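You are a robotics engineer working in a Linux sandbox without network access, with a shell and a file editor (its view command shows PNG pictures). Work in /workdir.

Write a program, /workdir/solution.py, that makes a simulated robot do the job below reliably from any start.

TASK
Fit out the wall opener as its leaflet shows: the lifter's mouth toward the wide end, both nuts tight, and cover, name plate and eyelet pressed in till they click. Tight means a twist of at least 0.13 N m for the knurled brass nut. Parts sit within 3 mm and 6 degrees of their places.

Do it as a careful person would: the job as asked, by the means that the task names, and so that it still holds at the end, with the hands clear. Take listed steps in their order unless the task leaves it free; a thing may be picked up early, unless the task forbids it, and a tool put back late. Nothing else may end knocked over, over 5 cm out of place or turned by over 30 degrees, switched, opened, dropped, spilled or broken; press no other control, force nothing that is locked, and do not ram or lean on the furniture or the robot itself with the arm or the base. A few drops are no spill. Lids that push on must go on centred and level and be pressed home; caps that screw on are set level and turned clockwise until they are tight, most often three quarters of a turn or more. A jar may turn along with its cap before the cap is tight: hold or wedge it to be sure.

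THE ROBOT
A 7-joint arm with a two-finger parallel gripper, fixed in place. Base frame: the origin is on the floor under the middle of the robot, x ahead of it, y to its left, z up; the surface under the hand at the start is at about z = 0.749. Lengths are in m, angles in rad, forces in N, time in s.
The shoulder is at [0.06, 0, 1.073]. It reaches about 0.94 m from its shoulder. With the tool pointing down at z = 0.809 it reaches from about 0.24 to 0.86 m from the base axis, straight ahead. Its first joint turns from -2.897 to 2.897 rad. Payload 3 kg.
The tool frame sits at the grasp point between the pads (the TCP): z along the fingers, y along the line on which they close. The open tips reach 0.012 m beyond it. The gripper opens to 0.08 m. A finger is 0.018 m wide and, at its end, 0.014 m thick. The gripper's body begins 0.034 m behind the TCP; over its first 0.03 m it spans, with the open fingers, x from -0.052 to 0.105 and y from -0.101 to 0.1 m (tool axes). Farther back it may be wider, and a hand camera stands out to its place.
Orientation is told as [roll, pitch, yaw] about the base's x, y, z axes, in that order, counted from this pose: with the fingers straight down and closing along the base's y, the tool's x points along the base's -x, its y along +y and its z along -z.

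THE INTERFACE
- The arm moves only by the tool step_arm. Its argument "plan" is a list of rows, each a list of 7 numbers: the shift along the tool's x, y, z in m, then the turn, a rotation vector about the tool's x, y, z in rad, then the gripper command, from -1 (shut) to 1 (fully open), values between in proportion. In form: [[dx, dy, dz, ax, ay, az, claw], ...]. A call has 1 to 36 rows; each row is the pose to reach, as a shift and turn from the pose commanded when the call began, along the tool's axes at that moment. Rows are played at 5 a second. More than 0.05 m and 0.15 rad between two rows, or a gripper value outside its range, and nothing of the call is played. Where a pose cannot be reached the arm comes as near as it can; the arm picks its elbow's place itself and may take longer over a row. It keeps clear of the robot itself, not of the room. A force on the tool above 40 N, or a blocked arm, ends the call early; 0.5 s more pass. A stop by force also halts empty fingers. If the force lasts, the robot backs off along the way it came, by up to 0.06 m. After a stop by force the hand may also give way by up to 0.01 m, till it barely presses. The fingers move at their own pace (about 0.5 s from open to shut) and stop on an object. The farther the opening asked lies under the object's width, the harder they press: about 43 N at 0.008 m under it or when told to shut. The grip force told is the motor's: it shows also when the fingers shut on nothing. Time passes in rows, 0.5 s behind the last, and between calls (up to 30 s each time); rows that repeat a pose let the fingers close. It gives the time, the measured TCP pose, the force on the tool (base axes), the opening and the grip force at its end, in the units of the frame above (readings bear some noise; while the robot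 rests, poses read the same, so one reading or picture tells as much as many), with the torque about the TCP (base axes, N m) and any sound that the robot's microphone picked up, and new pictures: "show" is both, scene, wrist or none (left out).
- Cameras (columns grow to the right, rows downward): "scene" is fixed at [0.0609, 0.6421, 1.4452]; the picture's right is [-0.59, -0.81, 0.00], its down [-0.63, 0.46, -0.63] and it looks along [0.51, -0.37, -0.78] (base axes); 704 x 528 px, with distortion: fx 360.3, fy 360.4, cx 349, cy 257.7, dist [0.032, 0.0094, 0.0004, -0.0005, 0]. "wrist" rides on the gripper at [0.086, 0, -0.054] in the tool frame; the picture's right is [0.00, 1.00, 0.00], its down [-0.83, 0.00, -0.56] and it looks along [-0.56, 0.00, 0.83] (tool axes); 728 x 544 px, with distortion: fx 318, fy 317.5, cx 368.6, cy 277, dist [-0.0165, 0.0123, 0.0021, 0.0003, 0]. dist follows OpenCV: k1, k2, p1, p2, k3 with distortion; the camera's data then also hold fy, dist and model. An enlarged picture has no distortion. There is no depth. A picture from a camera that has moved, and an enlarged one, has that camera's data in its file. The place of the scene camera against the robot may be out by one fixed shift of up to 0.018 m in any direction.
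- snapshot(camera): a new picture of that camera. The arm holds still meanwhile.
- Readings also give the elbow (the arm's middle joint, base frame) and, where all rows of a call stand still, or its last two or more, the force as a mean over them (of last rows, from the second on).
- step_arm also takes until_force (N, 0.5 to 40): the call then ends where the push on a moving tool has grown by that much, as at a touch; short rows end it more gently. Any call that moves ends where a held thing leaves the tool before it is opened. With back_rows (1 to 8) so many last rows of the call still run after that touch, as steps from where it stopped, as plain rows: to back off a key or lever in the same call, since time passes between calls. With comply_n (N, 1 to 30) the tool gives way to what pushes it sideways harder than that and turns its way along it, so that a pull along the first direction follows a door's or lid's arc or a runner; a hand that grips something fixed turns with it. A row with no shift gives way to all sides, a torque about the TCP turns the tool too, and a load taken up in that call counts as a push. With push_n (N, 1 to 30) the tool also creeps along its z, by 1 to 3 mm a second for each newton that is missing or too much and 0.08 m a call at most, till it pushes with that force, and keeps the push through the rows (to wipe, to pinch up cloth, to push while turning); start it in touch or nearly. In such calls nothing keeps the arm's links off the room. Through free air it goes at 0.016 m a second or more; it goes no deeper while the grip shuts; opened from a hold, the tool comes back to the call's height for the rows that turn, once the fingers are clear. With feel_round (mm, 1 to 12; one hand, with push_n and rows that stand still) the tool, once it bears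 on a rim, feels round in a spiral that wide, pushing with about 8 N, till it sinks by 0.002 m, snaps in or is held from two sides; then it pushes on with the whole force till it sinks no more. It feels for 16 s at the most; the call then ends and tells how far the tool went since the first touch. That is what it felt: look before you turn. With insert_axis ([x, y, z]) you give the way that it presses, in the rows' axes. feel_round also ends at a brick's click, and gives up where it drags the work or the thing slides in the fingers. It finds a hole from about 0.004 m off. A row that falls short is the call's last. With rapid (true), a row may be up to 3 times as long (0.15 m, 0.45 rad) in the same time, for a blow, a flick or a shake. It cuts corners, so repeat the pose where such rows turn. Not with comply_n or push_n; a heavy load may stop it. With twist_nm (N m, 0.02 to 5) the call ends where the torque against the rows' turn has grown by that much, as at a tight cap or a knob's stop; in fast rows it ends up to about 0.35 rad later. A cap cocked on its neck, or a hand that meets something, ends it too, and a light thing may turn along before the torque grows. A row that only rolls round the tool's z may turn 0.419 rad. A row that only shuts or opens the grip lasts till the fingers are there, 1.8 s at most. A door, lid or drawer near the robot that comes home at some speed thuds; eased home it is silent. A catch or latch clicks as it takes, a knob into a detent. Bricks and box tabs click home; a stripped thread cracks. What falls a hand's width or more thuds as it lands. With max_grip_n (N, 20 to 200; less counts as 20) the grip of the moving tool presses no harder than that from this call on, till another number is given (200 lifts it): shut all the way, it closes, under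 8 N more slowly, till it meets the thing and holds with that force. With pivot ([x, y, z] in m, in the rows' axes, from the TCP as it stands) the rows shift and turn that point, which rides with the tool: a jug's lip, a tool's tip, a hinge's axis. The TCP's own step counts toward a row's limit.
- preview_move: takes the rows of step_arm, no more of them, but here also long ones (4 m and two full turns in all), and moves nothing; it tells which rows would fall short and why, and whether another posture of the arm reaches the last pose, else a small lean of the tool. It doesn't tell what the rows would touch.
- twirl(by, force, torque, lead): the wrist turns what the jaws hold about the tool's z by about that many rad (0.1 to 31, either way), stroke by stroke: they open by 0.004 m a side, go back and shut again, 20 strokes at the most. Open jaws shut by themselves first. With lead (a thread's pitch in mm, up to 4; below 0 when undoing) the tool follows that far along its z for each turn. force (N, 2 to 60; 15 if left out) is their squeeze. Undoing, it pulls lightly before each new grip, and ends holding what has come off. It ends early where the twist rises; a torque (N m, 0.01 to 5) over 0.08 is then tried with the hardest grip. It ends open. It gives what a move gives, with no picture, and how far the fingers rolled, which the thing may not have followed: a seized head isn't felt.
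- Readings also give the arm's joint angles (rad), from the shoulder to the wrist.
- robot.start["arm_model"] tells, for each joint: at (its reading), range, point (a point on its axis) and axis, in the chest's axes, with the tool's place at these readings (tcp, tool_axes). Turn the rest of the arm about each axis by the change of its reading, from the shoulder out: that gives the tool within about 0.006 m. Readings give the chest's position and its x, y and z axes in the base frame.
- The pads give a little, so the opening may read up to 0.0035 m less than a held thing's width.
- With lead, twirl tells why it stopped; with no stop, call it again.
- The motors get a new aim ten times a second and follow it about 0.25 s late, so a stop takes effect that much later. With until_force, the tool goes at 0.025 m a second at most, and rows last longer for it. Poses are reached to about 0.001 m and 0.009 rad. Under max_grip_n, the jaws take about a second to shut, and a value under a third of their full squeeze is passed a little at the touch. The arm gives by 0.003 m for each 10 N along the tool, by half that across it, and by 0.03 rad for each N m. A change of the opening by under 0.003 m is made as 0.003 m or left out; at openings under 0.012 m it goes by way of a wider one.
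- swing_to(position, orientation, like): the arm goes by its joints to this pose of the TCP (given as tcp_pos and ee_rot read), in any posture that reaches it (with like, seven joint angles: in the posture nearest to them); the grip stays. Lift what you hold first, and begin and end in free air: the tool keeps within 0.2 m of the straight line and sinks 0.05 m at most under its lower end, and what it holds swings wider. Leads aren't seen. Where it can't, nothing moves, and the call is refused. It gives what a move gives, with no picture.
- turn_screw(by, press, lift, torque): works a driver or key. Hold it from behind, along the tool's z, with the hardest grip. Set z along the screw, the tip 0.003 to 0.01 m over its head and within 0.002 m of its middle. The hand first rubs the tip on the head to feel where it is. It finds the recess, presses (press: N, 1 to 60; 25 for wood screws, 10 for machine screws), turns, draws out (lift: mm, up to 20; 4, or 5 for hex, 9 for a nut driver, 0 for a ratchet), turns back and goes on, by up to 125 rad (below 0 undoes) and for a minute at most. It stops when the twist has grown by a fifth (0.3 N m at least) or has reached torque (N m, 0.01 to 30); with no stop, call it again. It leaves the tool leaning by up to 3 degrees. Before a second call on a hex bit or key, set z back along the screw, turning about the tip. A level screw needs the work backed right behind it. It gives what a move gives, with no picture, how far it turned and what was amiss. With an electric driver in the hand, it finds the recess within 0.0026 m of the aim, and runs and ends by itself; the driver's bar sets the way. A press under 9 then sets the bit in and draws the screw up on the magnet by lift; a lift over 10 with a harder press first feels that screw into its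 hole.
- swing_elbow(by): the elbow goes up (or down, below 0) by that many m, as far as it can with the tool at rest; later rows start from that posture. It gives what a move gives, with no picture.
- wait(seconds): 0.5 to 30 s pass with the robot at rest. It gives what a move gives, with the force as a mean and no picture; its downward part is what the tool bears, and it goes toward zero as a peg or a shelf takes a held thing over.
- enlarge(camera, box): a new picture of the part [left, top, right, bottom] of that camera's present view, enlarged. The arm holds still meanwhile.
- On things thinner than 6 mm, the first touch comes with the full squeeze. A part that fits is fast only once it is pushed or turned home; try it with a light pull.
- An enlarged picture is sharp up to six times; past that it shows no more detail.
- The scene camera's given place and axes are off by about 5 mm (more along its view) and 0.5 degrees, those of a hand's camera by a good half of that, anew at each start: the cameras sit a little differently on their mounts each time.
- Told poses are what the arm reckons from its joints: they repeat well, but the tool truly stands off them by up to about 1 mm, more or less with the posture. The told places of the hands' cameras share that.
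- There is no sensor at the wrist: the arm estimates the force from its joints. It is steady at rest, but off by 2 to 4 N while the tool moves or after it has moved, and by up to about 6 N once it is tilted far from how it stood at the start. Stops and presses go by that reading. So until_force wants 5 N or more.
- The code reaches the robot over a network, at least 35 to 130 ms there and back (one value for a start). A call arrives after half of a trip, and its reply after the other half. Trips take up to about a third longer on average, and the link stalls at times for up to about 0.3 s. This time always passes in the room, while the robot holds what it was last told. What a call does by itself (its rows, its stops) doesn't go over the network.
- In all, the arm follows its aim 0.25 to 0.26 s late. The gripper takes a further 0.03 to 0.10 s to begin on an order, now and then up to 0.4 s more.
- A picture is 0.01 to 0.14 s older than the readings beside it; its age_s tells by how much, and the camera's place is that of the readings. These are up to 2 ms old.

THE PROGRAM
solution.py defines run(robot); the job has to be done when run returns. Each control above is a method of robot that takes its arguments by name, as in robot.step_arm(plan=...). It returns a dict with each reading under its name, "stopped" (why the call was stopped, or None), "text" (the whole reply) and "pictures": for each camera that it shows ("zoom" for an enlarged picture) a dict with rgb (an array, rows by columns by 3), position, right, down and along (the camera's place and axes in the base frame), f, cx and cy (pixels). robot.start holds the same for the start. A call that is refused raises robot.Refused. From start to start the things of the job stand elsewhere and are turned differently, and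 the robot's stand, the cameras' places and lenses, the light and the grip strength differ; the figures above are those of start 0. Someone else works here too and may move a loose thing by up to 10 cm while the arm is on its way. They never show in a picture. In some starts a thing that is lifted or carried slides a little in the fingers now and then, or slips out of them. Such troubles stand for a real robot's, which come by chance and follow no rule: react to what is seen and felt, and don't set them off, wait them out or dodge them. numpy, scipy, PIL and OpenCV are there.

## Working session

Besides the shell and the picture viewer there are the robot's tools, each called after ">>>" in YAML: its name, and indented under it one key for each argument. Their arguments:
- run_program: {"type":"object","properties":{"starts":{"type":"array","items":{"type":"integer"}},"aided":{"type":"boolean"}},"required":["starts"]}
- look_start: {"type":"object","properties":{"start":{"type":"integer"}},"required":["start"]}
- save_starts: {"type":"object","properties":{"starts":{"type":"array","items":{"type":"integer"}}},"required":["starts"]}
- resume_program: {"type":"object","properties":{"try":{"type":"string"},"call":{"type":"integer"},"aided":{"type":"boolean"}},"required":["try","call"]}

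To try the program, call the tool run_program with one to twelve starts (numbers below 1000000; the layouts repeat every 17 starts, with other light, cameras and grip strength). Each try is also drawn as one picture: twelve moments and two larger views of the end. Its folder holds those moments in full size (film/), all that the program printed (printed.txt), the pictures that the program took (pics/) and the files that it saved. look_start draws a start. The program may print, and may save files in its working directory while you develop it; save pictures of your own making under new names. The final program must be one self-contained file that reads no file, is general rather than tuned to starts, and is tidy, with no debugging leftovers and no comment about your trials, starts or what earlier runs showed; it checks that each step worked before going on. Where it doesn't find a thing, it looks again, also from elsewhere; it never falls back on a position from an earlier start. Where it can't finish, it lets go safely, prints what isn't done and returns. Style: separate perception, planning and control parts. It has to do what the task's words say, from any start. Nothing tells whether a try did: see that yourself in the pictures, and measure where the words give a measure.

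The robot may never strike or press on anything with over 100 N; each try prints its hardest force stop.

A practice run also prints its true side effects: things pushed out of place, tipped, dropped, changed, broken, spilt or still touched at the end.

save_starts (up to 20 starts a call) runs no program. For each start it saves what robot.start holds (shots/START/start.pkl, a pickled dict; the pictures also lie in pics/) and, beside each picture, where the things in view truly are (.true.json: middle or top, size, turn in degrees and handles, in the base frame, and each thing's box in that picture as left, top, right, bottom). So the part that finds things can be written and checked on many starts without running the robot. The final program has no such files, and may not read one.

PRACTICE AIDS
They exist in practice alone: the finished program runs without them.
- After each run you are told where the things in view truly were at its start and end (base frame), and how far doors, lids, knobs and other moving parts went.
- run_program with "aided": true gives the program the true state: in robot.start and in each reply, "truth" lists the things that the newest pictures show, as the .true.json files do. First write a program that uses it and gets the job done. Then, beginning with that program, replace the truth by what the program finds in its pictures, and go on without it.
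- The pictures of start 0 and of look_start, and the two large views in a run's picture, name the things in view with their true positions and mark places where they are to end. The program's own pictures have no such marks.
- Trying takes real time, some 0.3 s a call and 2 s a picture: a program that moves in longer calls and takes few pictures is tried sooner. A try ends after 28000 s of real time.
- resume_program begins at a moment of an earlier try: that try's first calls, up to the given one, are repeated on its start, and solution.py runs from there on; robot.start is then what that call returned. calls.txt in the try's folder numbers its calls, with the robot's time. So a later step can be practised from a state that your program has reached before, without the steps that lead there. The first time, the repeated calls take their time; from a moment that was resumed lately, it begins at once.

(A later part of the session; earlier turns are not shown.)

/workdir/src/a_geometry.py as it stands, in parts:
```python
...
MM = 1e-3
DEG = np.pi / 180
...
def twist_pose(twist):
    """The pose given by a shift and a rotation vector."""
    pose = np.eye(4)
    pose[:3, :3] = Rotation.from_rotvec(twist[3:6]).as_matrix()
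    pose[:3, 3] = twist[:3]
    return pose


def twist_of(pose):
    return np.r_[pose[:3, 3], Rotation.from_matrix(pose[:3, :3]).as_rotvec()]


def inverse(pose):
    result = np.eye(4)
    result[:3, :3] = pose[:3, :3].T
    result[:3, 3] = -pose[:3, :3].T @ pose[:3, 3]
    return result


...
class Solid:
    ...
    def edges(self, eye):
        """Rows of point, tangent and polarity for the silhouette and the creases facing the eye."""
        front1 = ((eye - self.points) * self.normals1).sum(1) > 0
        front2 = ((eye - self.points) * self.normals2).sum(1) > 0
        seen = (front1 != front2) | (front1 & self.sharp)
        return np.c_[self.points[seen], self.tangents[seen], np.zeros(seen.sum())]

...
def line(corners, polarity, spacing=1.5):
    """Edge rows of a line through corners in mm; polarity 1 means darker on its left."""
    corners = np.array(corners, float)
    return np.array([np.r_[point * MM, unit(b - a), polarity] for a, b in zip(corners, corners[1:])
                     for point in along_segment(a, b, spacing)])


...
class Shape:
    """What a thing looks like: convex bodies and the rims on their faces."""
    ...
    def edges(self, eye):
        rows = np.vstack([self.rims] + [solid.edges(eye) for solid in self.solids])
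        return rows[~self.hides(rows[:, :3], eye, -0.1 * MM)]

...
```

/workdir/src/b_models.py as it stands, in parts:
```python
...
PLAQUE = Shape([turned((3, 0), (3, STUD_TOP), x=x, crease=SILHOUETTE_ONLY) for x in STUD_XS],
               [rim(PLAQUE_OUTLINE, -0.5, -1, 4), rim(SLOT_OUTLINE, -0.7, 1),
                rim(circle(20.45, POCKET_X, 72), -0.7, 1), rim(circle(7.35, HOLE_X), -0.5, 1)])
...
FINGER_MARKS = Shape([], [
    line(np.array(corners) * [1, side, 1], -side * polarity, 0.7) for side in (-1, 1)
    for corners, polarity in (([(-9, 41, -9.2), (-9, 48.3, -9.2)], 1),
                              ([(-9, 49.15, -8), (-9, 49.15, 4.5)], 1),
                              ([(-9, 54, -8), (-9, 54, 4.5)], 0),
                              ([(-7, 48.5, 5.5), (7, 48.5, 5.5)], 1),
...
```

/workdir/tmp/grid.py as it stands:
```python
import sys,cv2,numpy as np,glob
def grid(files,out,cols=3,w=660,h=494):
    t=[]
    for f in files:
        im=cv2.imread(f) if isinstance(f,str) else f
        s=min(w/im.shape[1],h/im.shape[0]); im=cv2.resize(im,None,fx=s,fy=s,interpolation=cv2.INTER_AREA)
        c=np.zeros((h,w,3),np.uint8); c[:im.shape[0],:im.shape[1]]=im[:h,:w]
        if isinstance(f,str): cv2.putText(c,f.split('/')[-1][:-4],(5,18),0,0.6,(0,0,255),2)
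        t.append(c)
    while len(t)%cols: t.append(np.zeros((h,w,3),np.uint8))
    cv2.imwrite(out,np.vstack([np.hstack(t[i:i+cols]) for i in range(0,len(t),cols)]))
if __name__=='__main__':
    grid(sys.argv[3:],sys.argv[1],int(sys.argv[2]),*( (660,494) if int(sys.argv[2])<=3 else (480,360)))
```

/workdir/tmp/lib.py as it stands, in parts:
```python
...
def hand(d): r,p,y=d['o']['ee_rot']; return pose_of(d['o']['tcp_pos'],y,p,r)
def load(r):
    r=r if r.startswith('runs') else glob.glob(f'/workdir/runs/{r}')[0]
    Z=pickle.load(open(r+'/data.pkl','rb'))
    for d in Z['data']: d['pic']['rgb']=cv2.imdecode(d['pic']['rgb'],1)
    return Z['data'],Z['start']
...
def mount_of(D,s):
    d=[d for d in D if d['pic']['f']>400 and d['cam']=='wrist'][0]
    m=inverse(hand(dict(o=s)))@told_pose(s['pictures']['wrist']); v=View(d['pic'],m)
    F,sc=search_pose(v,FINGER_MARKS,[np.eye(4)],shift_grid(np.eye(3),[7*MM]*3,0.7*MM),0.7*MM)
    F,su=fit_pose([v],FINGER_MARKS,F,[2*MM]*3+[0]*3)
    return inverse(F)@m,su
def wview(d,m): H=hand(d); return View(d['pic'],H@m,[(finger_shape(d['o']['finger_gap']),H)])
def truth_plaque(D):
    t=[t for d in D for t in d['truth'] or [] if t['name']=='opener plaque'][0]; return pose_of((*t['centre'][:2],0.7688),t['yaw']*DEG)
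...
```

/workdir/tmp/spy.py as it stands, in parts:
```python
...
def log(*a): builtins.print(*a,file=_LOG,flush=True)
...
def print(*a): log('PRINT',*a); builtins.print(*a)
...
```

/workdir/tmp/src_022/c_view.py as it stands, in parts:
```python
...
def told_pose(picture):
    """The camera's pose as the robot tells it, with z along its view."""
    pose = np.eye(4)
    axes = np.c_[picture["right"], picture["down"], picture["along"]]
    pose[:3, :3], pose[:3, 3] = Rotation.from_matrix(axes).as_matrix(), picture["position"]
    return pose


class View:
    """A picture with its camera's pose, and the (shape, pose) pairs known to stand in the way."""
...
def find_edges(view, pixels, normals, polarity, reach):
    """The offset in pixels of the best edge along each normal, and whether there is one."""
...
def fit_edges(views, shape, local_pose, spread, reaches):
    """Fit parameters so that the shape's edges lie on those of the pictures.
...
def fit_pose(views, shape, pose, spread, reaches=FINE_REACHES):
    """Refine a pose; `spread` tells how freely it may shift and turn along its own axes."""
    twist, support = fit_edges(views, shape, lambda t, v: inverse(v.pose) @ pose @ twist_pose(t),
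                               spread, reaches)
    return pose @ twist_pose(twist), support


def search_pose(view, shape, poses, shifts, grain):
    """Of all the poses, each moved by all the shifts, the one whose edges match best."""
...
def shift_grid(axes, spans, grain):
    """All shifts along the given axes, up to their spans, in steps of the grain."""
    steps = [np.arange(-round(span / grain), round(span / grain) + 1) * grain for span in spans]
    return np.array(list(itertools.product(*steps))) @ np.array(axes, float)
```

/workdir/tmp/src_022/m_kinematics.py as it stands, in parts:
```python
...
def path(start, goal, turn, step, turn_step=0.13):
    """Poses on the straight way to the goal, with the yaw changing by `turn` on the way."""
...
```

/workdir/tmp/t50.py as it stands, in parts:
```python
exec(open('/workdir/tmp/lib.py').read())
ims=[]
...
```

View /workdir/tmp/o.png

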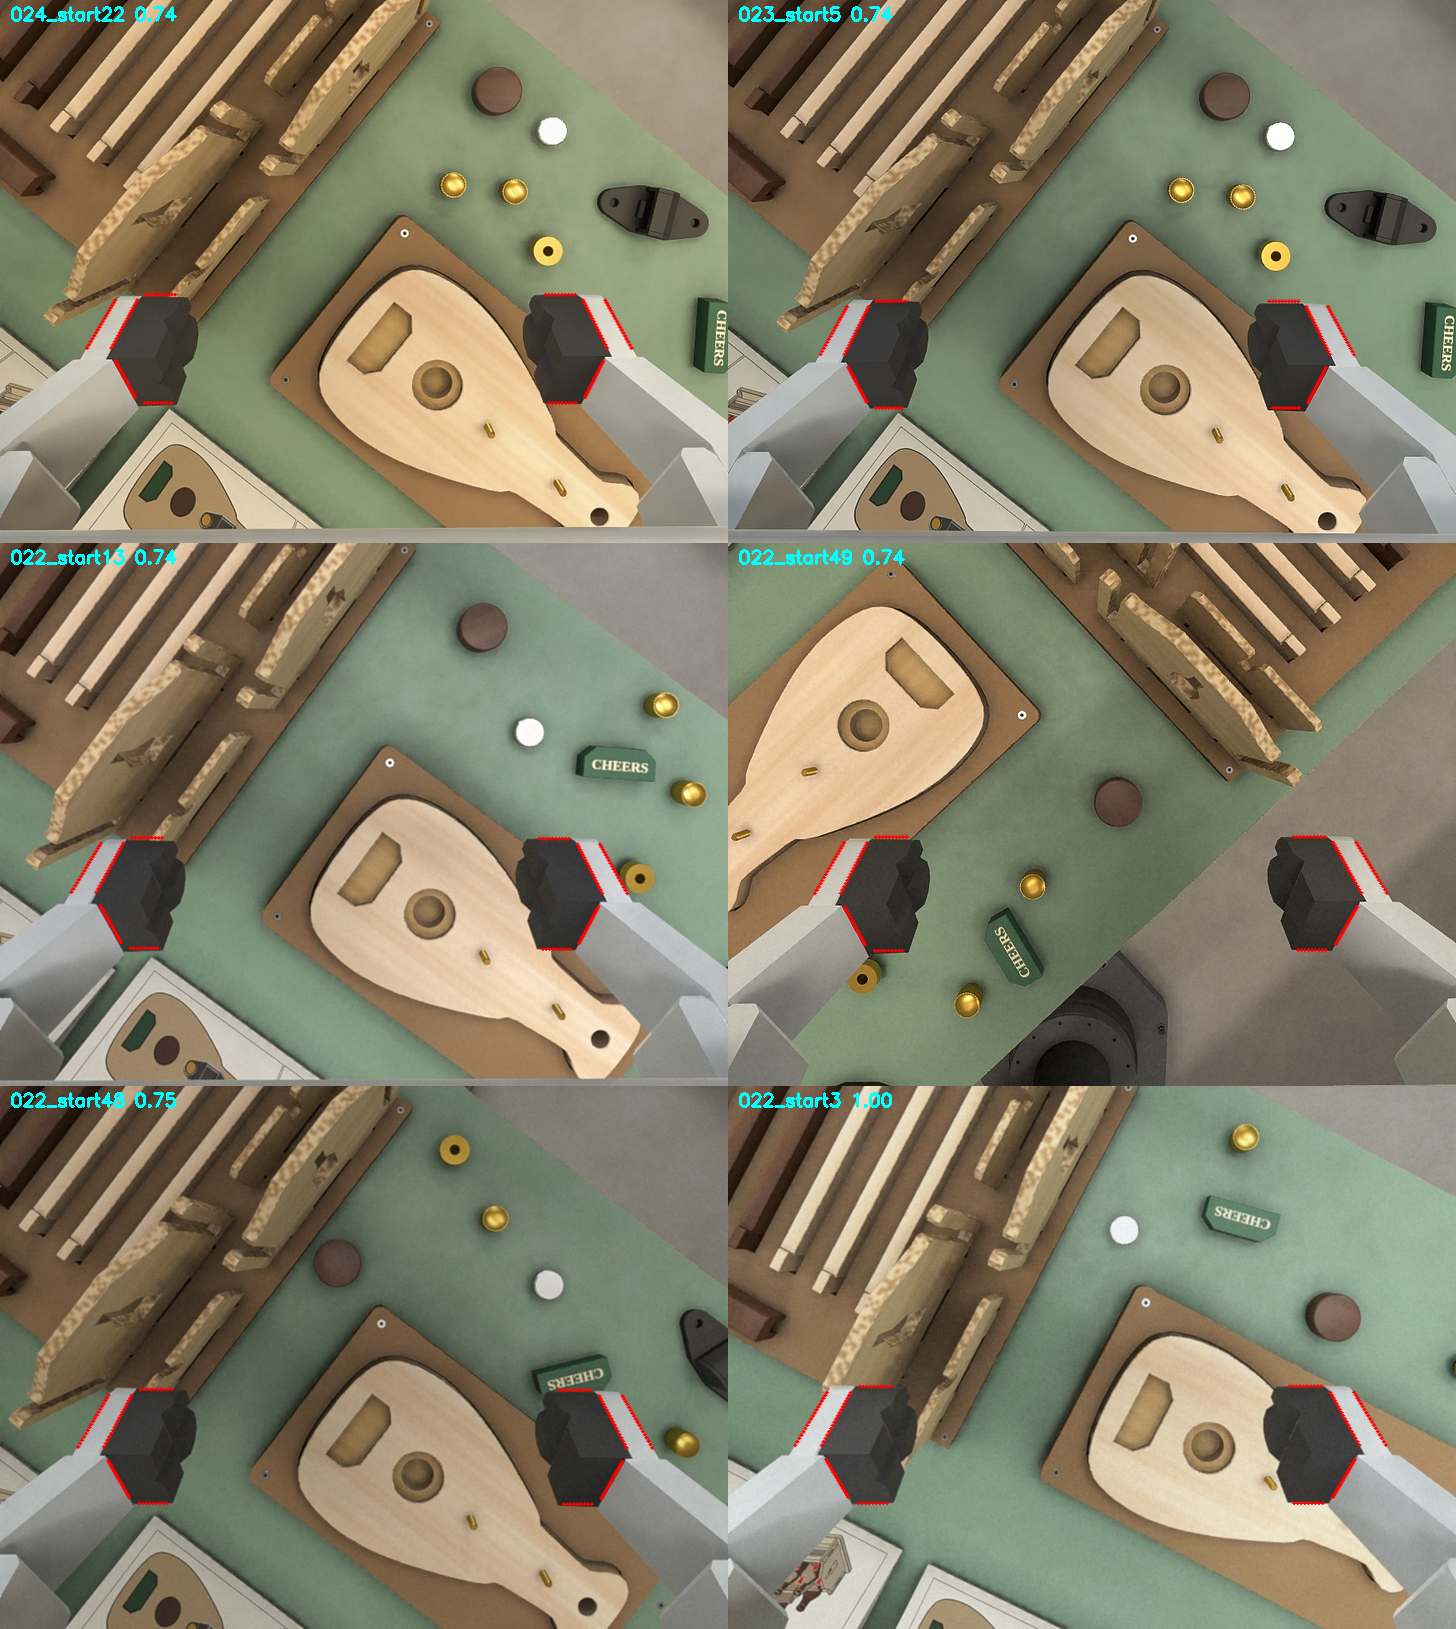

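```bash
cd /workdir && cat > tmp/mk_small.py <<'EOF'
import pickle,glob,os
os.makedirs('/workdir/tmp/small',exist_ok=True)
for f in sorted(glob.glob('/workdir/runs/0[2-9]*/data.pkl')):
    n=f.split('/')[-2]
    if os.path.exists(f'/workdir/tmp/small/{n}/data.pkl'): continue
    Z=pickle.load(open(f,'rb')); Z['data']=Z['data'][:26]
    os.makedirs(f'/workdir/tmp/small/{n}',exist_ok=True)
    pickle.dump(Z,open(f'/workdir/tmp/small/{n}/data.pkl','wb'))
EOF
python tmp/mk_small.py
cat >> tmp/lib.py <<'EOF'
def small(r):
    Z=pickle.load(open(f'/workdir/tmp/small/{r}/data.pkl','rb'))
    for d in Z['data']: d['pic']['rgb']=cv2.imdecode(d['pic']['rgb'],1)
    return Z['data'],Z['start']
SMALL=sorted(os.listdir('/workdir/tmp/small'))
EOF
cat > tmp/t51.py <<'EOF'
exec(open('/workdir/tmp/lib.py').read())
L=[line(np.array(corners) * [1, side, 1], -side * polarity, 0.7) for side in (-1, 1)
    for corners, polarity in (([(-9, 41, -9.2), (-9, 48.3, -9.2)], 1),
                              ([(-9, 49.15, -8), (-9, 49.15, 4.5)], 1),
                              ([(-9, 54, -8), (-9, 54, 4.5)], 0),
                              ([(-7, 48.5, 5.5), (7, 48.5, 5.5)], 1),
                              ([(9, 47.5, 5.5), (9, 41, 5.5)], 1))]
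for r in SMALL:
    D,s=small(r)
    d=[d for d in D if d['pic']['f']>400 and d['cam']=='wrist'][0]
    m,su=mount_of(D,s); v=View(d['pic'],m)
    out=[]
    for l in L:
        rows,px,n,size=v.edges(Shape([],[l]),inverse(m))
        off,found=find_edges(v,px,n,rows[:,6],6)
        out.append(np.median(off*size)*1e3)
    print(r,round(su,2),np.round(out,2),d['o']['finger_gap'],round(d['pic']['f']))
EOF
python tmp/t51.py
```

```text
020_start0 0.99 [ 0.01 -0.04  0.03  0.01  0.12 -0.18 -0.03  0.04  0.01  0.01] 0.08 442
020_start13 0.74 [-0.6  -0.03  0.03  0.53  0.6   0.01 -0.01 -0.03  0.01 -0.1 ] 0.0802 443
020_start2 0.99 [-0.02 -0.    0.05 -0.04 -0.01  0.21 -0.01  0.09 -0.01 -0.22] 0.0801 445
020_start3 1.0 [-0.   -0.06  0.02  0.01  0.02 -0.02 -0.01  0.01  0.    0.03] 0.0799 444
020_start6 0.79 [ 0.01  0.04  0.3  -0.06 -0.07  0.3   0.15  0.01 -0.03 -0.23] 0.0802 446
020_start7 0.74 [-0.41 -0.03  0.02  0.27  0.36 -0.   -0.01  0.01  0.02 -0.07] 0.0802 444
022_start12 1.0 [-0.06 -0.03 -0.03  0.04  0.01 -0.06 -0.05  0.    0.03 -0.01] 0.0799 442
022_start13 0.74 [-0.6  -0.03  0.03  0.52  0.59  0.01 -0.01 -0.03  0.01 -0.09] 0.0802 443
022_start3 1.0 [-0.   -0.05  0.02  0.01  0.02 -0.02 -0.01  0.01 -0.    0.04] 0.0799 444
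022_start35 0.99 [-0.15 -0.04  0.    0.02  0.18 -0.14 -0.02 -0.02  0.02  0.02] 0.0801 442
022_start42 0.97 [ 0.04 -0.01  0.06 -0.04 -0.04  0.05 -0.    0.09 -0.16 -0.24] 0.08 446
022_start43 1.0 [ 0.04 -0.01  0.04 -0.03  0.05  0.05 -0.03  0.05 -0.   -0.01] 0.0799 441
022_start45 1.0 [-0.04 -0.01  0.12 -0.02  0.02  0.01 -0.    0.    0.01 -0.02] 0.0799 446
022_start48 0.75 [ 0.03 -0.03  0.05 -0.02  0.01 -0.09 -0.01  0.02 -0.31 -0.42] 0.08 444
022_start49 0.74 [-0.47 -0.04  0.02  0.39  0.57 -0.03 -0.02  0.07 -0.01  0.01] 0.08 445
022_start50 0.97 [-0.24 -0.03 -0.02  0.06  0.09 -0.18 -0.03 -0.01  0.09  0.02] 0.0799 446
023_start1 0.93 [-0.65 -0.03 -0.    0.11  0.23 -0.13 -0.01 -0.01  0.02  0.03] 0.08 442
023_start12 1.0 [-0.06 -0.03 -0.02  0.04  0.01 -0.05 -0.05  0.02  0.03 -0.01] 0.0799 442
023_start5 0.74 [ 0.06 -0.03  0.07 -0.01  0.05  0.49 -0.03  0.1  -0.45 -0.66] 0.08 444
023_start9 0.97 [ 0.05 -0.01  0.1  -0.02 -0.04  0.15 -0.    0.06 -0.03 -0.17] 0.0801 445
024_start18 0.94 [-0.31  0.02  0.04 -0.04 -0.    0.01 -0.01  0.03 -0.02 -0.07] 0.08 445
024_start21 0.97 [-0.01 -0.07 -0.01  0.04  0.11 -0.22 -0.07  0.01  0.04  0.13] 0.0802 441
024_start22 0.74 [-0.51 -0.02  0.02  0.42  0.54  0.02 -0.04  0.01  0.02 -0.05] 0.0802 442
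024_start26 1.0 [-0.02 -0.04  0.05 -0.    0.01 -0.03 -0.02 -0.    0.02 -0.05] 0.08 442
024_start27 0.97 [-0.2  -0.01  0.03 -0.02  0.09  0.07 -0.02  0.    0.02 -0.07] 0.08 446
024_start30 0.97 [ 0.03 -0.    0.09 -0.07 -0.06  0.14  0.01  0.04 -0.03 -0.24] 0.0801 442
```

```bash
cd /workdir && cat > tmp/t52.py <<'EOF'
exec(open('/workdir/tmp/lib.py').read())
def mount2(D,s,rot):
    d=[d for d in D if d['pic']['f']>400 and d['cam']=='wrist'][0]
    m=inverse(hand(dict(o=s)))@told_pose(s['pictures']['wrist']); v=View(d['pic'],m)
    F,sc=search_pose(v,FINGER_MARKS,[np.eye(4)],shift_grid(np.eye(3),[7*MM]*3,0.7*MM),0.7*MM)
    F,su=fit_pose([v],FINGER_MARKS,F,[2*MM]*3+rot)
    return inverse(F)@m,su,F
res=[]
for r in SMALL:
    D,s=small(r); T=truth_plaque(D)
    ds=[d for d in D if d['pic']['f']<400 and d['cam']=='wrist'][:9]
    line_=[r]; row=[]
    for rot,use,free in (([0,0,0],[3,0,6],0),([0.005]*3,[3,0,6],0),([0.005]*3,[3,0,6],0.005),([0.005]*3,range(9),0.005)):
        m,su,F=mount2(D,s,rot)
        V=[wview(ds[k],m) for k in use]; H=[hand(ds[k]) for k in use]
        p0=T.copy()
        def local(t,v):
            h=H[V.index(v)]
            return inverse(h@twist_pose(np.r_[0,0,0,t[6:]])@m)@p0@twist_pose(t)
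        t,sup=fit_edges(V,PLAQUE,local,[5*MM]*3+[0,0,0.03]+[free]*3,np.array([6,4,3,2,1.5,1.2,1])*MM)
        row.append(np.r_[t[:3]*1e3,t[5]/DEG,sup])
        line_.append('| %.2f %s %.2f'%(su,np.round(t[:3]*1e3,1),sup))
        if free and len(use)==9: line_.append(str(np.round(twist_of(F)[3:]/DEG,2))+str(np.round(t[6:]/DEG,2)))
    res.append(row); print(*line_,flush=True)
res=np.array(res); print(res.mean(0).round(2)); print(res.std(0).round(2))
EOF
time python tmp/t52.py
```

```text
020_start0 | 0.99 [ 0.1  0.1 -1.8] 0.80 | 0.99 [ 0.   0.6 -0. ] 0.69 | 0.99 [ 0.5 -0.1 -0. ] 0.90 | 0.99 [ 0.4 -0.1  0.1] 0.87 [-0.13 -0.02 -0.17][ 0.01 -0.12 -0.09]
020_start13 | 0.74 [-1.6 -0.8  0.5] 0.69 | 1.00 [-0.9 -0.8  1.7] 0.77 | 1.00 [-0.9 -1.   2.4] 0.87 | 1.00 [-0.7 -0.9  1.8] 0.85 [-0.35 -0.05  0.1 ][ 0.02 -0.04 -0.04]
020_start2 | 0.99 [-0.1  0.4  0.2] 0.73 | 1.00 [-0.1 -0.4  0.4] 0.80 | 1.00 [-0.1 -0.7  0.3] 0.84 | 1.00 [ 0.2 -0.7  0.2] 0.83 [ 0.03 -0.06 -0.16][0.06 0.1  0.  ]
020_start3 | 1.00 [-2.3  0.2  0.4] 0.66 | 1.00 [-1.9  0.6  0.4] 0.67 | 1.00 [-0.7 -0.5  1.2] 0.91 | 1.00 [-0.3 -0.3  0.7] 0.87 [-0.1   0.   -0.11][ 0.09 -0.3  -0.03]
020_start6 | 0.79 [-0.3 -1.4  1. ] 0.65 | 0.89 [-0.8 -0.8  0.5] 0.69 | 0.89 [-0.7  0.1  2.4] 0.86 | 0.89 [-0.6  0.3  2.4] 0.82 [ 0.13 -0.06 -0.12][0.25 0.11 0.2 ]
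020_start7 | 0.74 [-0.9  0.5  0.7] 0.58 | 0.99 [-0.3  1.   1. ] 0.63 | 0.99 [ 0.1 -0.4  0.7] 0.87 | 0.99 [ 0.3 -0.3  0.4] 0.87 [-0.2  -0.02  0.06][-0.05 -0.18 -0.26]
022_start12 | 1.00 [ 0.3 -0.4 -0.9] 0.65 | 1.00 [ 0.9 -0.5  0.1] 0.61 | 1.00 [ 0.2 -0.6 -0.1] 0.89 | 1.00 [ 0.1 -0.4 -0.2] 0.86 [-0.09 -0.02 -0.01][-0.05 -0.26 -0.14]
022_start13 | 0.74 [-1.1 -0.7 -0.2] 0.68 | 1.00 [-0.7 -0.7  1.1] 0.86 | 1.00 [-0.5 -0.9  1.9] 0.90 | 1.00 [-0.7 -0.8  1.8] 0.88 [-0.35 -0.05  0.09][ 0.02 -0.08 -0.01]
022_start3 | 1.00 [-1.9 -0.1 -0.2] 0.69 | 1.00 [-1.6  0.4  0. ] 0.67 | 1.00 [-0.4 -0.3  0.6] 0.92 | 1.00 [-0.5 -0.3  1. ] 0.85 [-0.09  0.01 -0.11][ 0.02 -0.34  0.08]
022_start35 | 0.99 [-0.  -0.3  0.4] 0.85 | 1.00 [ 0.  -0.7  0.5] 0.84 | 1.00 [ 0.1 -0.7  0.9] 0.90 | 1.00 [-0.1 -0.8  0.6] 0.87 [-0.09 -0.1   0.03][-0.01 -0.02 -0.12]
022_start42 | 0.97 [ 0.1 -0.3 -0.5] 0.62 | 1.00 [-0.4 -0.4 -0.7] 0.86 | 1.00 [-0.6 -0.7 -0.2] 0.88 | 1.00 [-0.3 -0.4 -0.3] 0.88 [ 0.07 -0.07 -0.18][ 0.01 -0.05  0.04]
022_start43 | 1.00 [-0.4 -1.7 -0.2] 0.62 | 1.00 [-0.7 -0.8  0.4] 0.75 | 1.00 [-0.6 -0.6  1. ] 0.87 | 1.00 [-0.4 -0.5  0.7] 0.88 [-0.07 -0.08 -0.19][0.09 0.09 0.01]
022_start45 | 1.00 [-0.5 -0.3 -0.3] 0.84 | 1.00 [-0.5 -0.5  1. ] 0.85 | 1.00 [-0.3 -0.3  1.2] 0.89 | 1.00 [-0.1 -0.2  1.2] 0.87 [-0.05 -0.03 -0.11][ 0.17  0.05 -0.13]
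022_start48 | 0.75 [ 1.5 -0.6  2.5] 0.72 | 1.00 [ 0.5 -0.1  2.2] 0.61 | 1.00 [ 0.8 -0.4  0.6] 0.88 | 1.00 [ 0.9 -0.3  0.8] 0.83 [ 0.12 -0.09 -0.21][ 0.    0.04 -0.2 ]
022_start49 | 0.74 [-2.1  1.2 -0.3] 0.55 | 1.00 [-0.2  0.7 -0.9] 0.61 | 1.00 [ 0.6 -0.2 -1.2] 0.88 | 1.00 [-0.   0.1 -0.6] 0.82 [-0.32  0.02  0.01][ 0.12 -0.11  0.06]
022_start50 | 0.97 [-1.6  1.5  1.8] 0.53 | 1.00 [-0.9  1.6  1.4] 0.60 | 1.00 [ 0.2 -0.2  1.3] 0.88 | 1.00 [ 0.1 -0.2  0.8] 0.89 [-0.11  0.01  0.11][-0.07 -0.3  -0.26]
023_start1 | 0.93 [ 0.3 -0.5 -0.9] 0.72 | 0.95 [ 0.3 -1.  -0.7] 0.74 | 0.95 [ 0.3 -0.2 -0.5] 0.92 | 0.95 [ 0.4 -0.4 -0.5] 0.90 [-0.13 -0.05  0.05][-0.08 -0.16 -0.1 ]
023_start12 | 1.00 [ 0.8 -0.3  0.3] 0.69 | 1.00 [ 1.3 -0.3  0.2] 0.66 | 1.00 [ 0.3 -0.5 -0.1] 0.87 | 1.00 [ 0.2 -0.5  0.2] 0.85 [-0.1  -0.02 -0.02][-0.04 -0.27 -0.19]
023_start5 | 0.74 [ 1.1 -0.8 -0.1] 0.52 | 1.00 [ 0.1 -0.4 -1. ] 0.76 | 1.00 [ 0.3 -0.3  0.1] 0.90 | 1.00 [ 0.2 -0.3 -0. ] 0.90 [ 0.18 -0.07 -0.34][ 0.07 -0.01  0.14]
023_start9 | 0.97 [ 0.7 -0.9 -0.3] 0.64 | 1.00 [ 0.4 -0.2  0.6] 0.89 | 1.00 [ 0.4 -0.1  1.1] 0.88 | 1.00 [ 0.3 -0.2  0.6] 0.88 [-0.03 -0.06 -0.23][0.03 0.02 0.06]
024_start18 | 0.94 [-0.9 -0.2  0.2] 0.79 | 0.94 [-0.6 -0.6  0. ] 0.75 | 0.94 [0.1 0.1 0.1] 0.91 | 0.94 [-0.1  0.2  0.4] 0.89 [ 0.04 -0.1  -0.05][-0.15 -0.04 -0.14]
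024_start21 | 0.97 [-1.3  1.4  0.1] 0.86 | 1.00 [-0.   1.1  0.4] 0.86 | 1.00 [-0.7 -0.2  0.3] 0.90 | 1.00 [-0.7 -0.3  0.5] 0.87 [-0.19  0.02 -0.08][-0.08 -0.29 -0.03]
024_start22 | 0.74 [-0.3  0.  -3.3] 0.59 | 1.00 [ 0.  -0.2 -1.2] 0.70 | 1.00 [ 0.2 -0.6  0.5] 0.89 | 1.00 [ 0.2 -0.4  0.4] 0.86 [-0.32 -0.01  0.03][ 0.07 -0.19  0.03]
024_start26 | 1.00 [ 0.2 -0.3  1.1] 0.89 | 1.00 [ 0.1 -0.9  1.3] 0.78 | 1.00 [ 0.1 -0.3  1.3] 0.92 | 1.00 [-0.2 -0.3  1.3] 0.89 [-0.08 -0.05 -0.09][ 0.05 -0.12 -0.13]
024_start27 | 0.97 [-1.   0.3  1.1] 0.72 | 0.97 [-1.3  0.8  2.4] 0.57 | 0.97 [-0.3 -0.   2.4] 0.83 | 0.97 [0.1 0.  1.7] 0.82 [-0.07 -0.07 -0.1 ][ 0.08 -0.13 -0.26]
024_start30 | 0.97 [ 0.2 -0.7  0.6] 0.52 | 1.00 [-0.6 -0.4  1.5] 0.84 | 1.00 [-0.9 -0.5  1. ] 0.87 | 1.00 [-0.6 -0.3  0.4] 0.87 [ 0.02 -0.11 -0.19][-0.08  0.02  0.03]
[[-0.42 -0.18  0.07  0.06  0.68]
 [-0.3  -0.11  0.49  0.06  0.73]
 [-0.11 -0.39  0.73  0.04  0.89]
 [-0.07 -0.31  0.63  0.03  0.86]]
[[0.99 0.75 1.07 0.19 0.1 ]
 [0.71 0.7  0.92 0.1  0.1 ]
 [0.48 0.28 0.89 0.11 0.02]
 [0.4  0.28 0.72 0.06 0.02]]
real	0m40.661s
user	0m50.955s
sys	0m0.891s
```

```bash
cd /workdir && cat > tmp/t53.py <<'EOF'
import glob,re,collections,sys
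R=collections.defaultdict(list)
for f in sorted(glob.glob('/workdir/runs/'+(sys.argv[1] if len(sys.argv)>1 else '02*')+'/log.txt')):
    cur=None
    for l in open(f):
        if l.startswith('PLAN'): cur=re.match(r'PLAN (?:right )?(.*?) (True|False|Grip)',l).group(1).split()[-1]
        if l.startswith('depth'): R[cur].append([f.split('/')[-2].replace('_start','/'),l.split()[1]+('c' if l.split()[2]!='0' else '')])
        if l.startswith('felt'): p=l.split(); R[cur][-1].append(p[1][0]+p[2]+('c' if p[3]!='0' else ''))
        if l.startswith('pressed') and R[cur]: p=l.split(); R[cur][-1].append('p'+p[1]+('c' if p[3]!='0' else ''))
for k,v in R.items(): print(k,':',' | '.join(' '.join(x) for x in v)); print()
EOF
python tmp/t53.py
```

```text
magnet : 020/0 -4.3 | 020/13 -4.7 | 020/2 -6.4 | 020/6 -6.0 | 020/7 -6.0 | 022/12 -6.8 | 022/13 -3.7 | 022/3 -5.3 | 022/42 -5.9 | 022/43 -5.8 | 022/45 -5.7 | 022/48 -6.3 | 022/49 -6.1 | 022/50 -6.2 | 023/1 -5.4 | 023/12 -5.8 | 023/5 -5.6 | 024/18 -5.8 | 024/21 -6.7 | 024/26 -5.9 | 024/27 -5.7 | 024/30 -5.9

cover : 020/0 -5.2c | 020/13 -1.2 T-5.5c | 020/2 -5.5c | 020/6 -6.0c | 020/7 -1.2 T-5.7c | 022/12 -5.2c | 022/3 -5.0c | 022/42 -5.0c | 022/45 -5.1c | 022/49 -2.1 T-5.5c | 022/50 -4.8c | 023/1 -5.3c | 023/12 -4.9 p18 p32 p18 p32 | 023/5 -5.3c | 024/21 -5.6c | 024/26 -4.5 p18 p32 p18 p32 | 024/27 -5.2 p18 p32 p18 p32 p18 p32 p18 p32 | 024/30 -5.2c

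plate : 020/0 -3.5 p18c | 020/13 -1.1 T-3.6 p18c | 020/2 -1.7 T-3.9 p18c | 020/6 -4.4 p18c | 020/7 -1.8 T-3.6 p18c | 022/12 -3.6 p18 p32c | 022/3 -4.6 p18c | 022/42 -1.0 T-3.5 p18c | 022/45 -1.5 T-5.6 p18c | 022/49 -3.7 p18 p32c | 022/50 -1.4 T-4.2 p18c | 023/1 -3.7 p18c | 023/12 -1.5 T-4.8 p18c | 024/21 -1.4 T-3.4 p18 p32c | 024/26 -1.2 T-3.2 p18c | 024/27 -3.8 p18 p32c | 024/30 -4.3 p18c

eyelet : 020/0 -0.3 T-6.2 p18 p32c | 020/13 -6.3 p18c | 020/2 -6.3 p18c | 020/6 -7.2 p18c | 020/7 -6.4 p18c | 022/12 0.6 T-5.5 p18 p32 p18 p32c | 022/3 -0.3 T-6.3 p18c | 022/42 -6.3 p18 p32c | 022/45 -7.0 p18c | 022/49 -6.6 p18c | 022/50 -6.5 p18c | 023/1 -0.1 T-5.7 p18c | 023/12 -6.2 p18 p32 p18c | 024/21 -6.9c | 024/26 -6.3 p18 p32c | 024/27 -1.3 T-6.5 p18c | 024/30 -0.0 T-6.1 p18 p32c

lifter : 020/0 1.5 | 020/2 14.8 T1.9 | 020/6 0.5 | 020/7 1.5 | 022/12 0.0 | 022/3 0.9 | 022/42 0.4 | 022/45 -0.2 | 022/49 -0.2 | 022/50 12.8 F-0.5 | 023/12 0.1 | 024/21 -0.0 | 024/26 0.5 | 024/27 0.5 | 024/30 -0.4

nut : 020/0 13.3 F13.1 | 020/0 13.0 T12.8 | 020/0 13.1 T13.0 | 020/2 12.8 T11.7 | 020/2 12.4 T9.9 | 020/6 13.1 T13.1 | 020/6 12.2 T12.0 | 020/7 12.6 T11.4 | 020/7 13.4 T13.3 | 022/12 12.5 T11.5 | 022/12 9.4 | 022/3 13.0 T12.3 | 022/3 12.0 T11.6 | 022/42 13.5 T12.3 | 022/42 12.1 T12.0 | 022/45 12.3 F11.5 | 022/45 13.9 T12.4 | 022/45 12.3 T12.5 | 022/49 11.5 T11.2 | 022/49 12.4 T12.2 | 022/50 12.4 T12.1 | 022/50 12.3 T11.6 | 023/12 12.1 T11.4 | 023/12 13.1 T13.1 | 024/21 12.3 T12.4 | 024/26 16.9 | 024/26 12.9 T12.2 | 024/26 12.0 T11.9 | 024/27 12.0 T11.6 | 024/27 11.7 T11.3 | 024/30 12.9 T12.8 | 024/30 12.2 F11.6
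```

```bash
cd /workdir && grep -h 'out of reach' runs/02*/log.txt | cut -c1-330 | head -20; grep -c 'out of reach' runs/02*/log.txt | grep -v ':0'; grep -h 'feel_round' runs/024_start30/log.txt runs/022_start45/log.txt runs/020_start0/log.txt | cut -c1-400
```

```text
   #353 step_ 36  707.2 [0.4448, 0.6294, 0.7917] [-0.1 36.1 -6.9] F [-2.5  0.2 -0.8] Tz 0.08 0.0291 44.3 [ 0.9  1.5 -0.2  0.4  0.7  1.7  0.9]  {'out of reach, approached as far as the arm can': 'row 23 (row 23: the arm is stretched; short by 0.001 m and 0'}
runs/024_start30/log.txt:1
   #335 step_ 3 {'push_n': 9, 'feel_round': 3, 'insert_axis': [0.2588190451025208, -1.2894767911078447e-17, 0.9659258262890682]} 664.8 [0.5802, 0.6276, 0.7864] [ -0.2 -15.3  54.1] F [-2.  -1.6  5.9] Tz 0.14 0.0213 43.7  stopped in row 3: it sank and bears again, or is held from two sides; the commanded pose i {'the tool went since the first touch': '[-0.0004, -0.0012, -0.0061]'}
   #511 step_ 3 {'push_n': 9, 'feel_round': 3, 'insert_axis': [0.0071311091202343555, 1.2216230067294728e-07, 0.9999745733180933]} 1027.5 [0.5799, 0.511, 0.7996] [-1.000e-01 -8.000e-01  1.199e+02] F [-0.4 -0.4  8.2] Tz 0.1 0.0195 44.6  stopped in row 3: it sank and bears again, or is held from two sides; the commanded pose i {'the tool went since the first touch': '[0.0007, -0.0015, -0.0001]'}
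   #688 step_ 3 {'push_n': 9, 'feel_round': 3, 'insert_axis': [-0.0, -0.0, 0.9999999999999996]} 1470.2 [0.5786, 0.5835, 0.7995] [  0.4   0.  128.8] F [ 0.6 -0.   7.6] Tz -0.09 0.0192 43.8   {'the tool went since the first touch': '[-0.0006, -0.0008, -0.0008]'}
   #75 step_ 3 {'push_n': 9, 'feel_round': 3, 'insert_axis': [0.01409895737070905, 5.682027847959027e-06, 0.9999006047446786]} 139.1 [0.6291, 0.3483, 0.7869] [ 0.  -2.5 89.8] F [-0.5 -0.8  8. ] Tz 0.01 0.0587 37.3  stopped in row 3: it sank and bears again, or is held from two sides; the commanded pose i {'the tool went since the first touch': '[-0.0026, 0.0004, -0.0041]'}
   #142 step_ 3 {'push_n': 9, 'feel_round': 3, 'insert_axis': [-8.081261082303337e-19, -1.719924145235523e-19, 1.0000000000000002]} 261.7 [0.6306, 0.4603, 0.8008] [0.000e+00 1.000e-01 1.176e+02] F [-0.2 -0.1  7.2] Tz 0.11 0.0195 38.4   {'the tool went since the first touch': '[0.001, 0.0001, -0.0007]'}
   #147 step_ 3 {'push_n': 9, 'feel_round': 3, 'insert_axis': [0.04774317221688708, 3.4210766366511715e-06, 0.9988596445421973]} 272.5 [0.6293, 0.4601, 0.8004] [-1.000e-01 -2.800e+00  1.169e+02] F [0.6 0.3 7.9] Tz 0.16 0.0195 38.5  stopped in row 3: it sank and bears again, or is held from two sides; the commanded pose i {'the tool went since the first touch': '[0.0011, -0.0025, -0.0016]'}
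   #284 step_ 3 {'push_n': 9, 'feel_round': 3, 'insert_axis': [1.0672340612471408e-19, -3.3447181763062154e-19, 0.9999999999999998]} 631.6 [0.6292, 0.5319, 0.8014] [ -0.3  -0.3 126.7] F [-2.3 -0.3  8.1] Tz 0.06 0.0198 38.1  stopped in row 3: it sank and bears again, or is held from two sides; the commanded pose i {'the tool went since the first touch': '[-0.0011, -0.0006, -0.0001]'}
   #92 step_ 3 {'push_n': 9, 'feel_round': 3, 'insert_axis': [-8.293673506554495e-19, -6.560791054128289e-19, 0.9999999999999997]} 159.9 [0.5304, 0.5771, 0.7849] [ -0.2   0.  108.4] F [-1.3 -1.3  6.4] Tz 0.04 0.0223 43.2  stopped in row 3: it sank and bears again, or is held from two sides; the commanded pose i {'the tool went since the first touch': '[-0.0005, -0.0003, -0.0058]'}
   #134 step_ 3 {'push_n': 9, 'feel_round': 3, 'insert_axis': [0.025078724780510438, -3.78242568788482e-07, 0.9996854793199903]} 247.5 [0.5283, 0.4614, 0.8004] [ -0.3  -1.2 120.4] F [-0.1  0.6  7. ] Tz -0.04 0.0194 42.9   {'the tool went since the first touch': '[-0.0015, -0.0008, -0.0003]'}
   #162 step_ 3 {'push_n': 9, 'feel_round': 3, 'insert_axis': [9.865990818652784e-05, -9.733790036803835e-12, 0.9999999951331109]} 302.9 [0.5287, 0.4604, 0.8001] [-5.000e-01  1.000e-01  1.198e+02] F [-0.6  1.8  7.1] Tz -0.03 0.0194 43.2  stopped in row 3: it sank and bears again, or is held from two sides; the commanded pose i {'the tool went since the first touch': '[-0.0003, -0.0003, -0.0002]'}
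   #277 step_ 3 {'push_n': 9, 'feel_round': 3, 'insert_axis': [0.02160330478838043, -3.803427220542687e-07, 0.9997666213782479]} 588.9 [0.5296, 0.5314, 0.8002] [ -0.2  -1.4 126.5] F [0.1 0.7 7.5] Tz 0.09 0.0194 43.5  stopped in row 3: it sank and bears again, or is held from two sides; the commanded pose i {'the tool went since the first touch': '[0.0008, -0.001, -0.0002]'}
```

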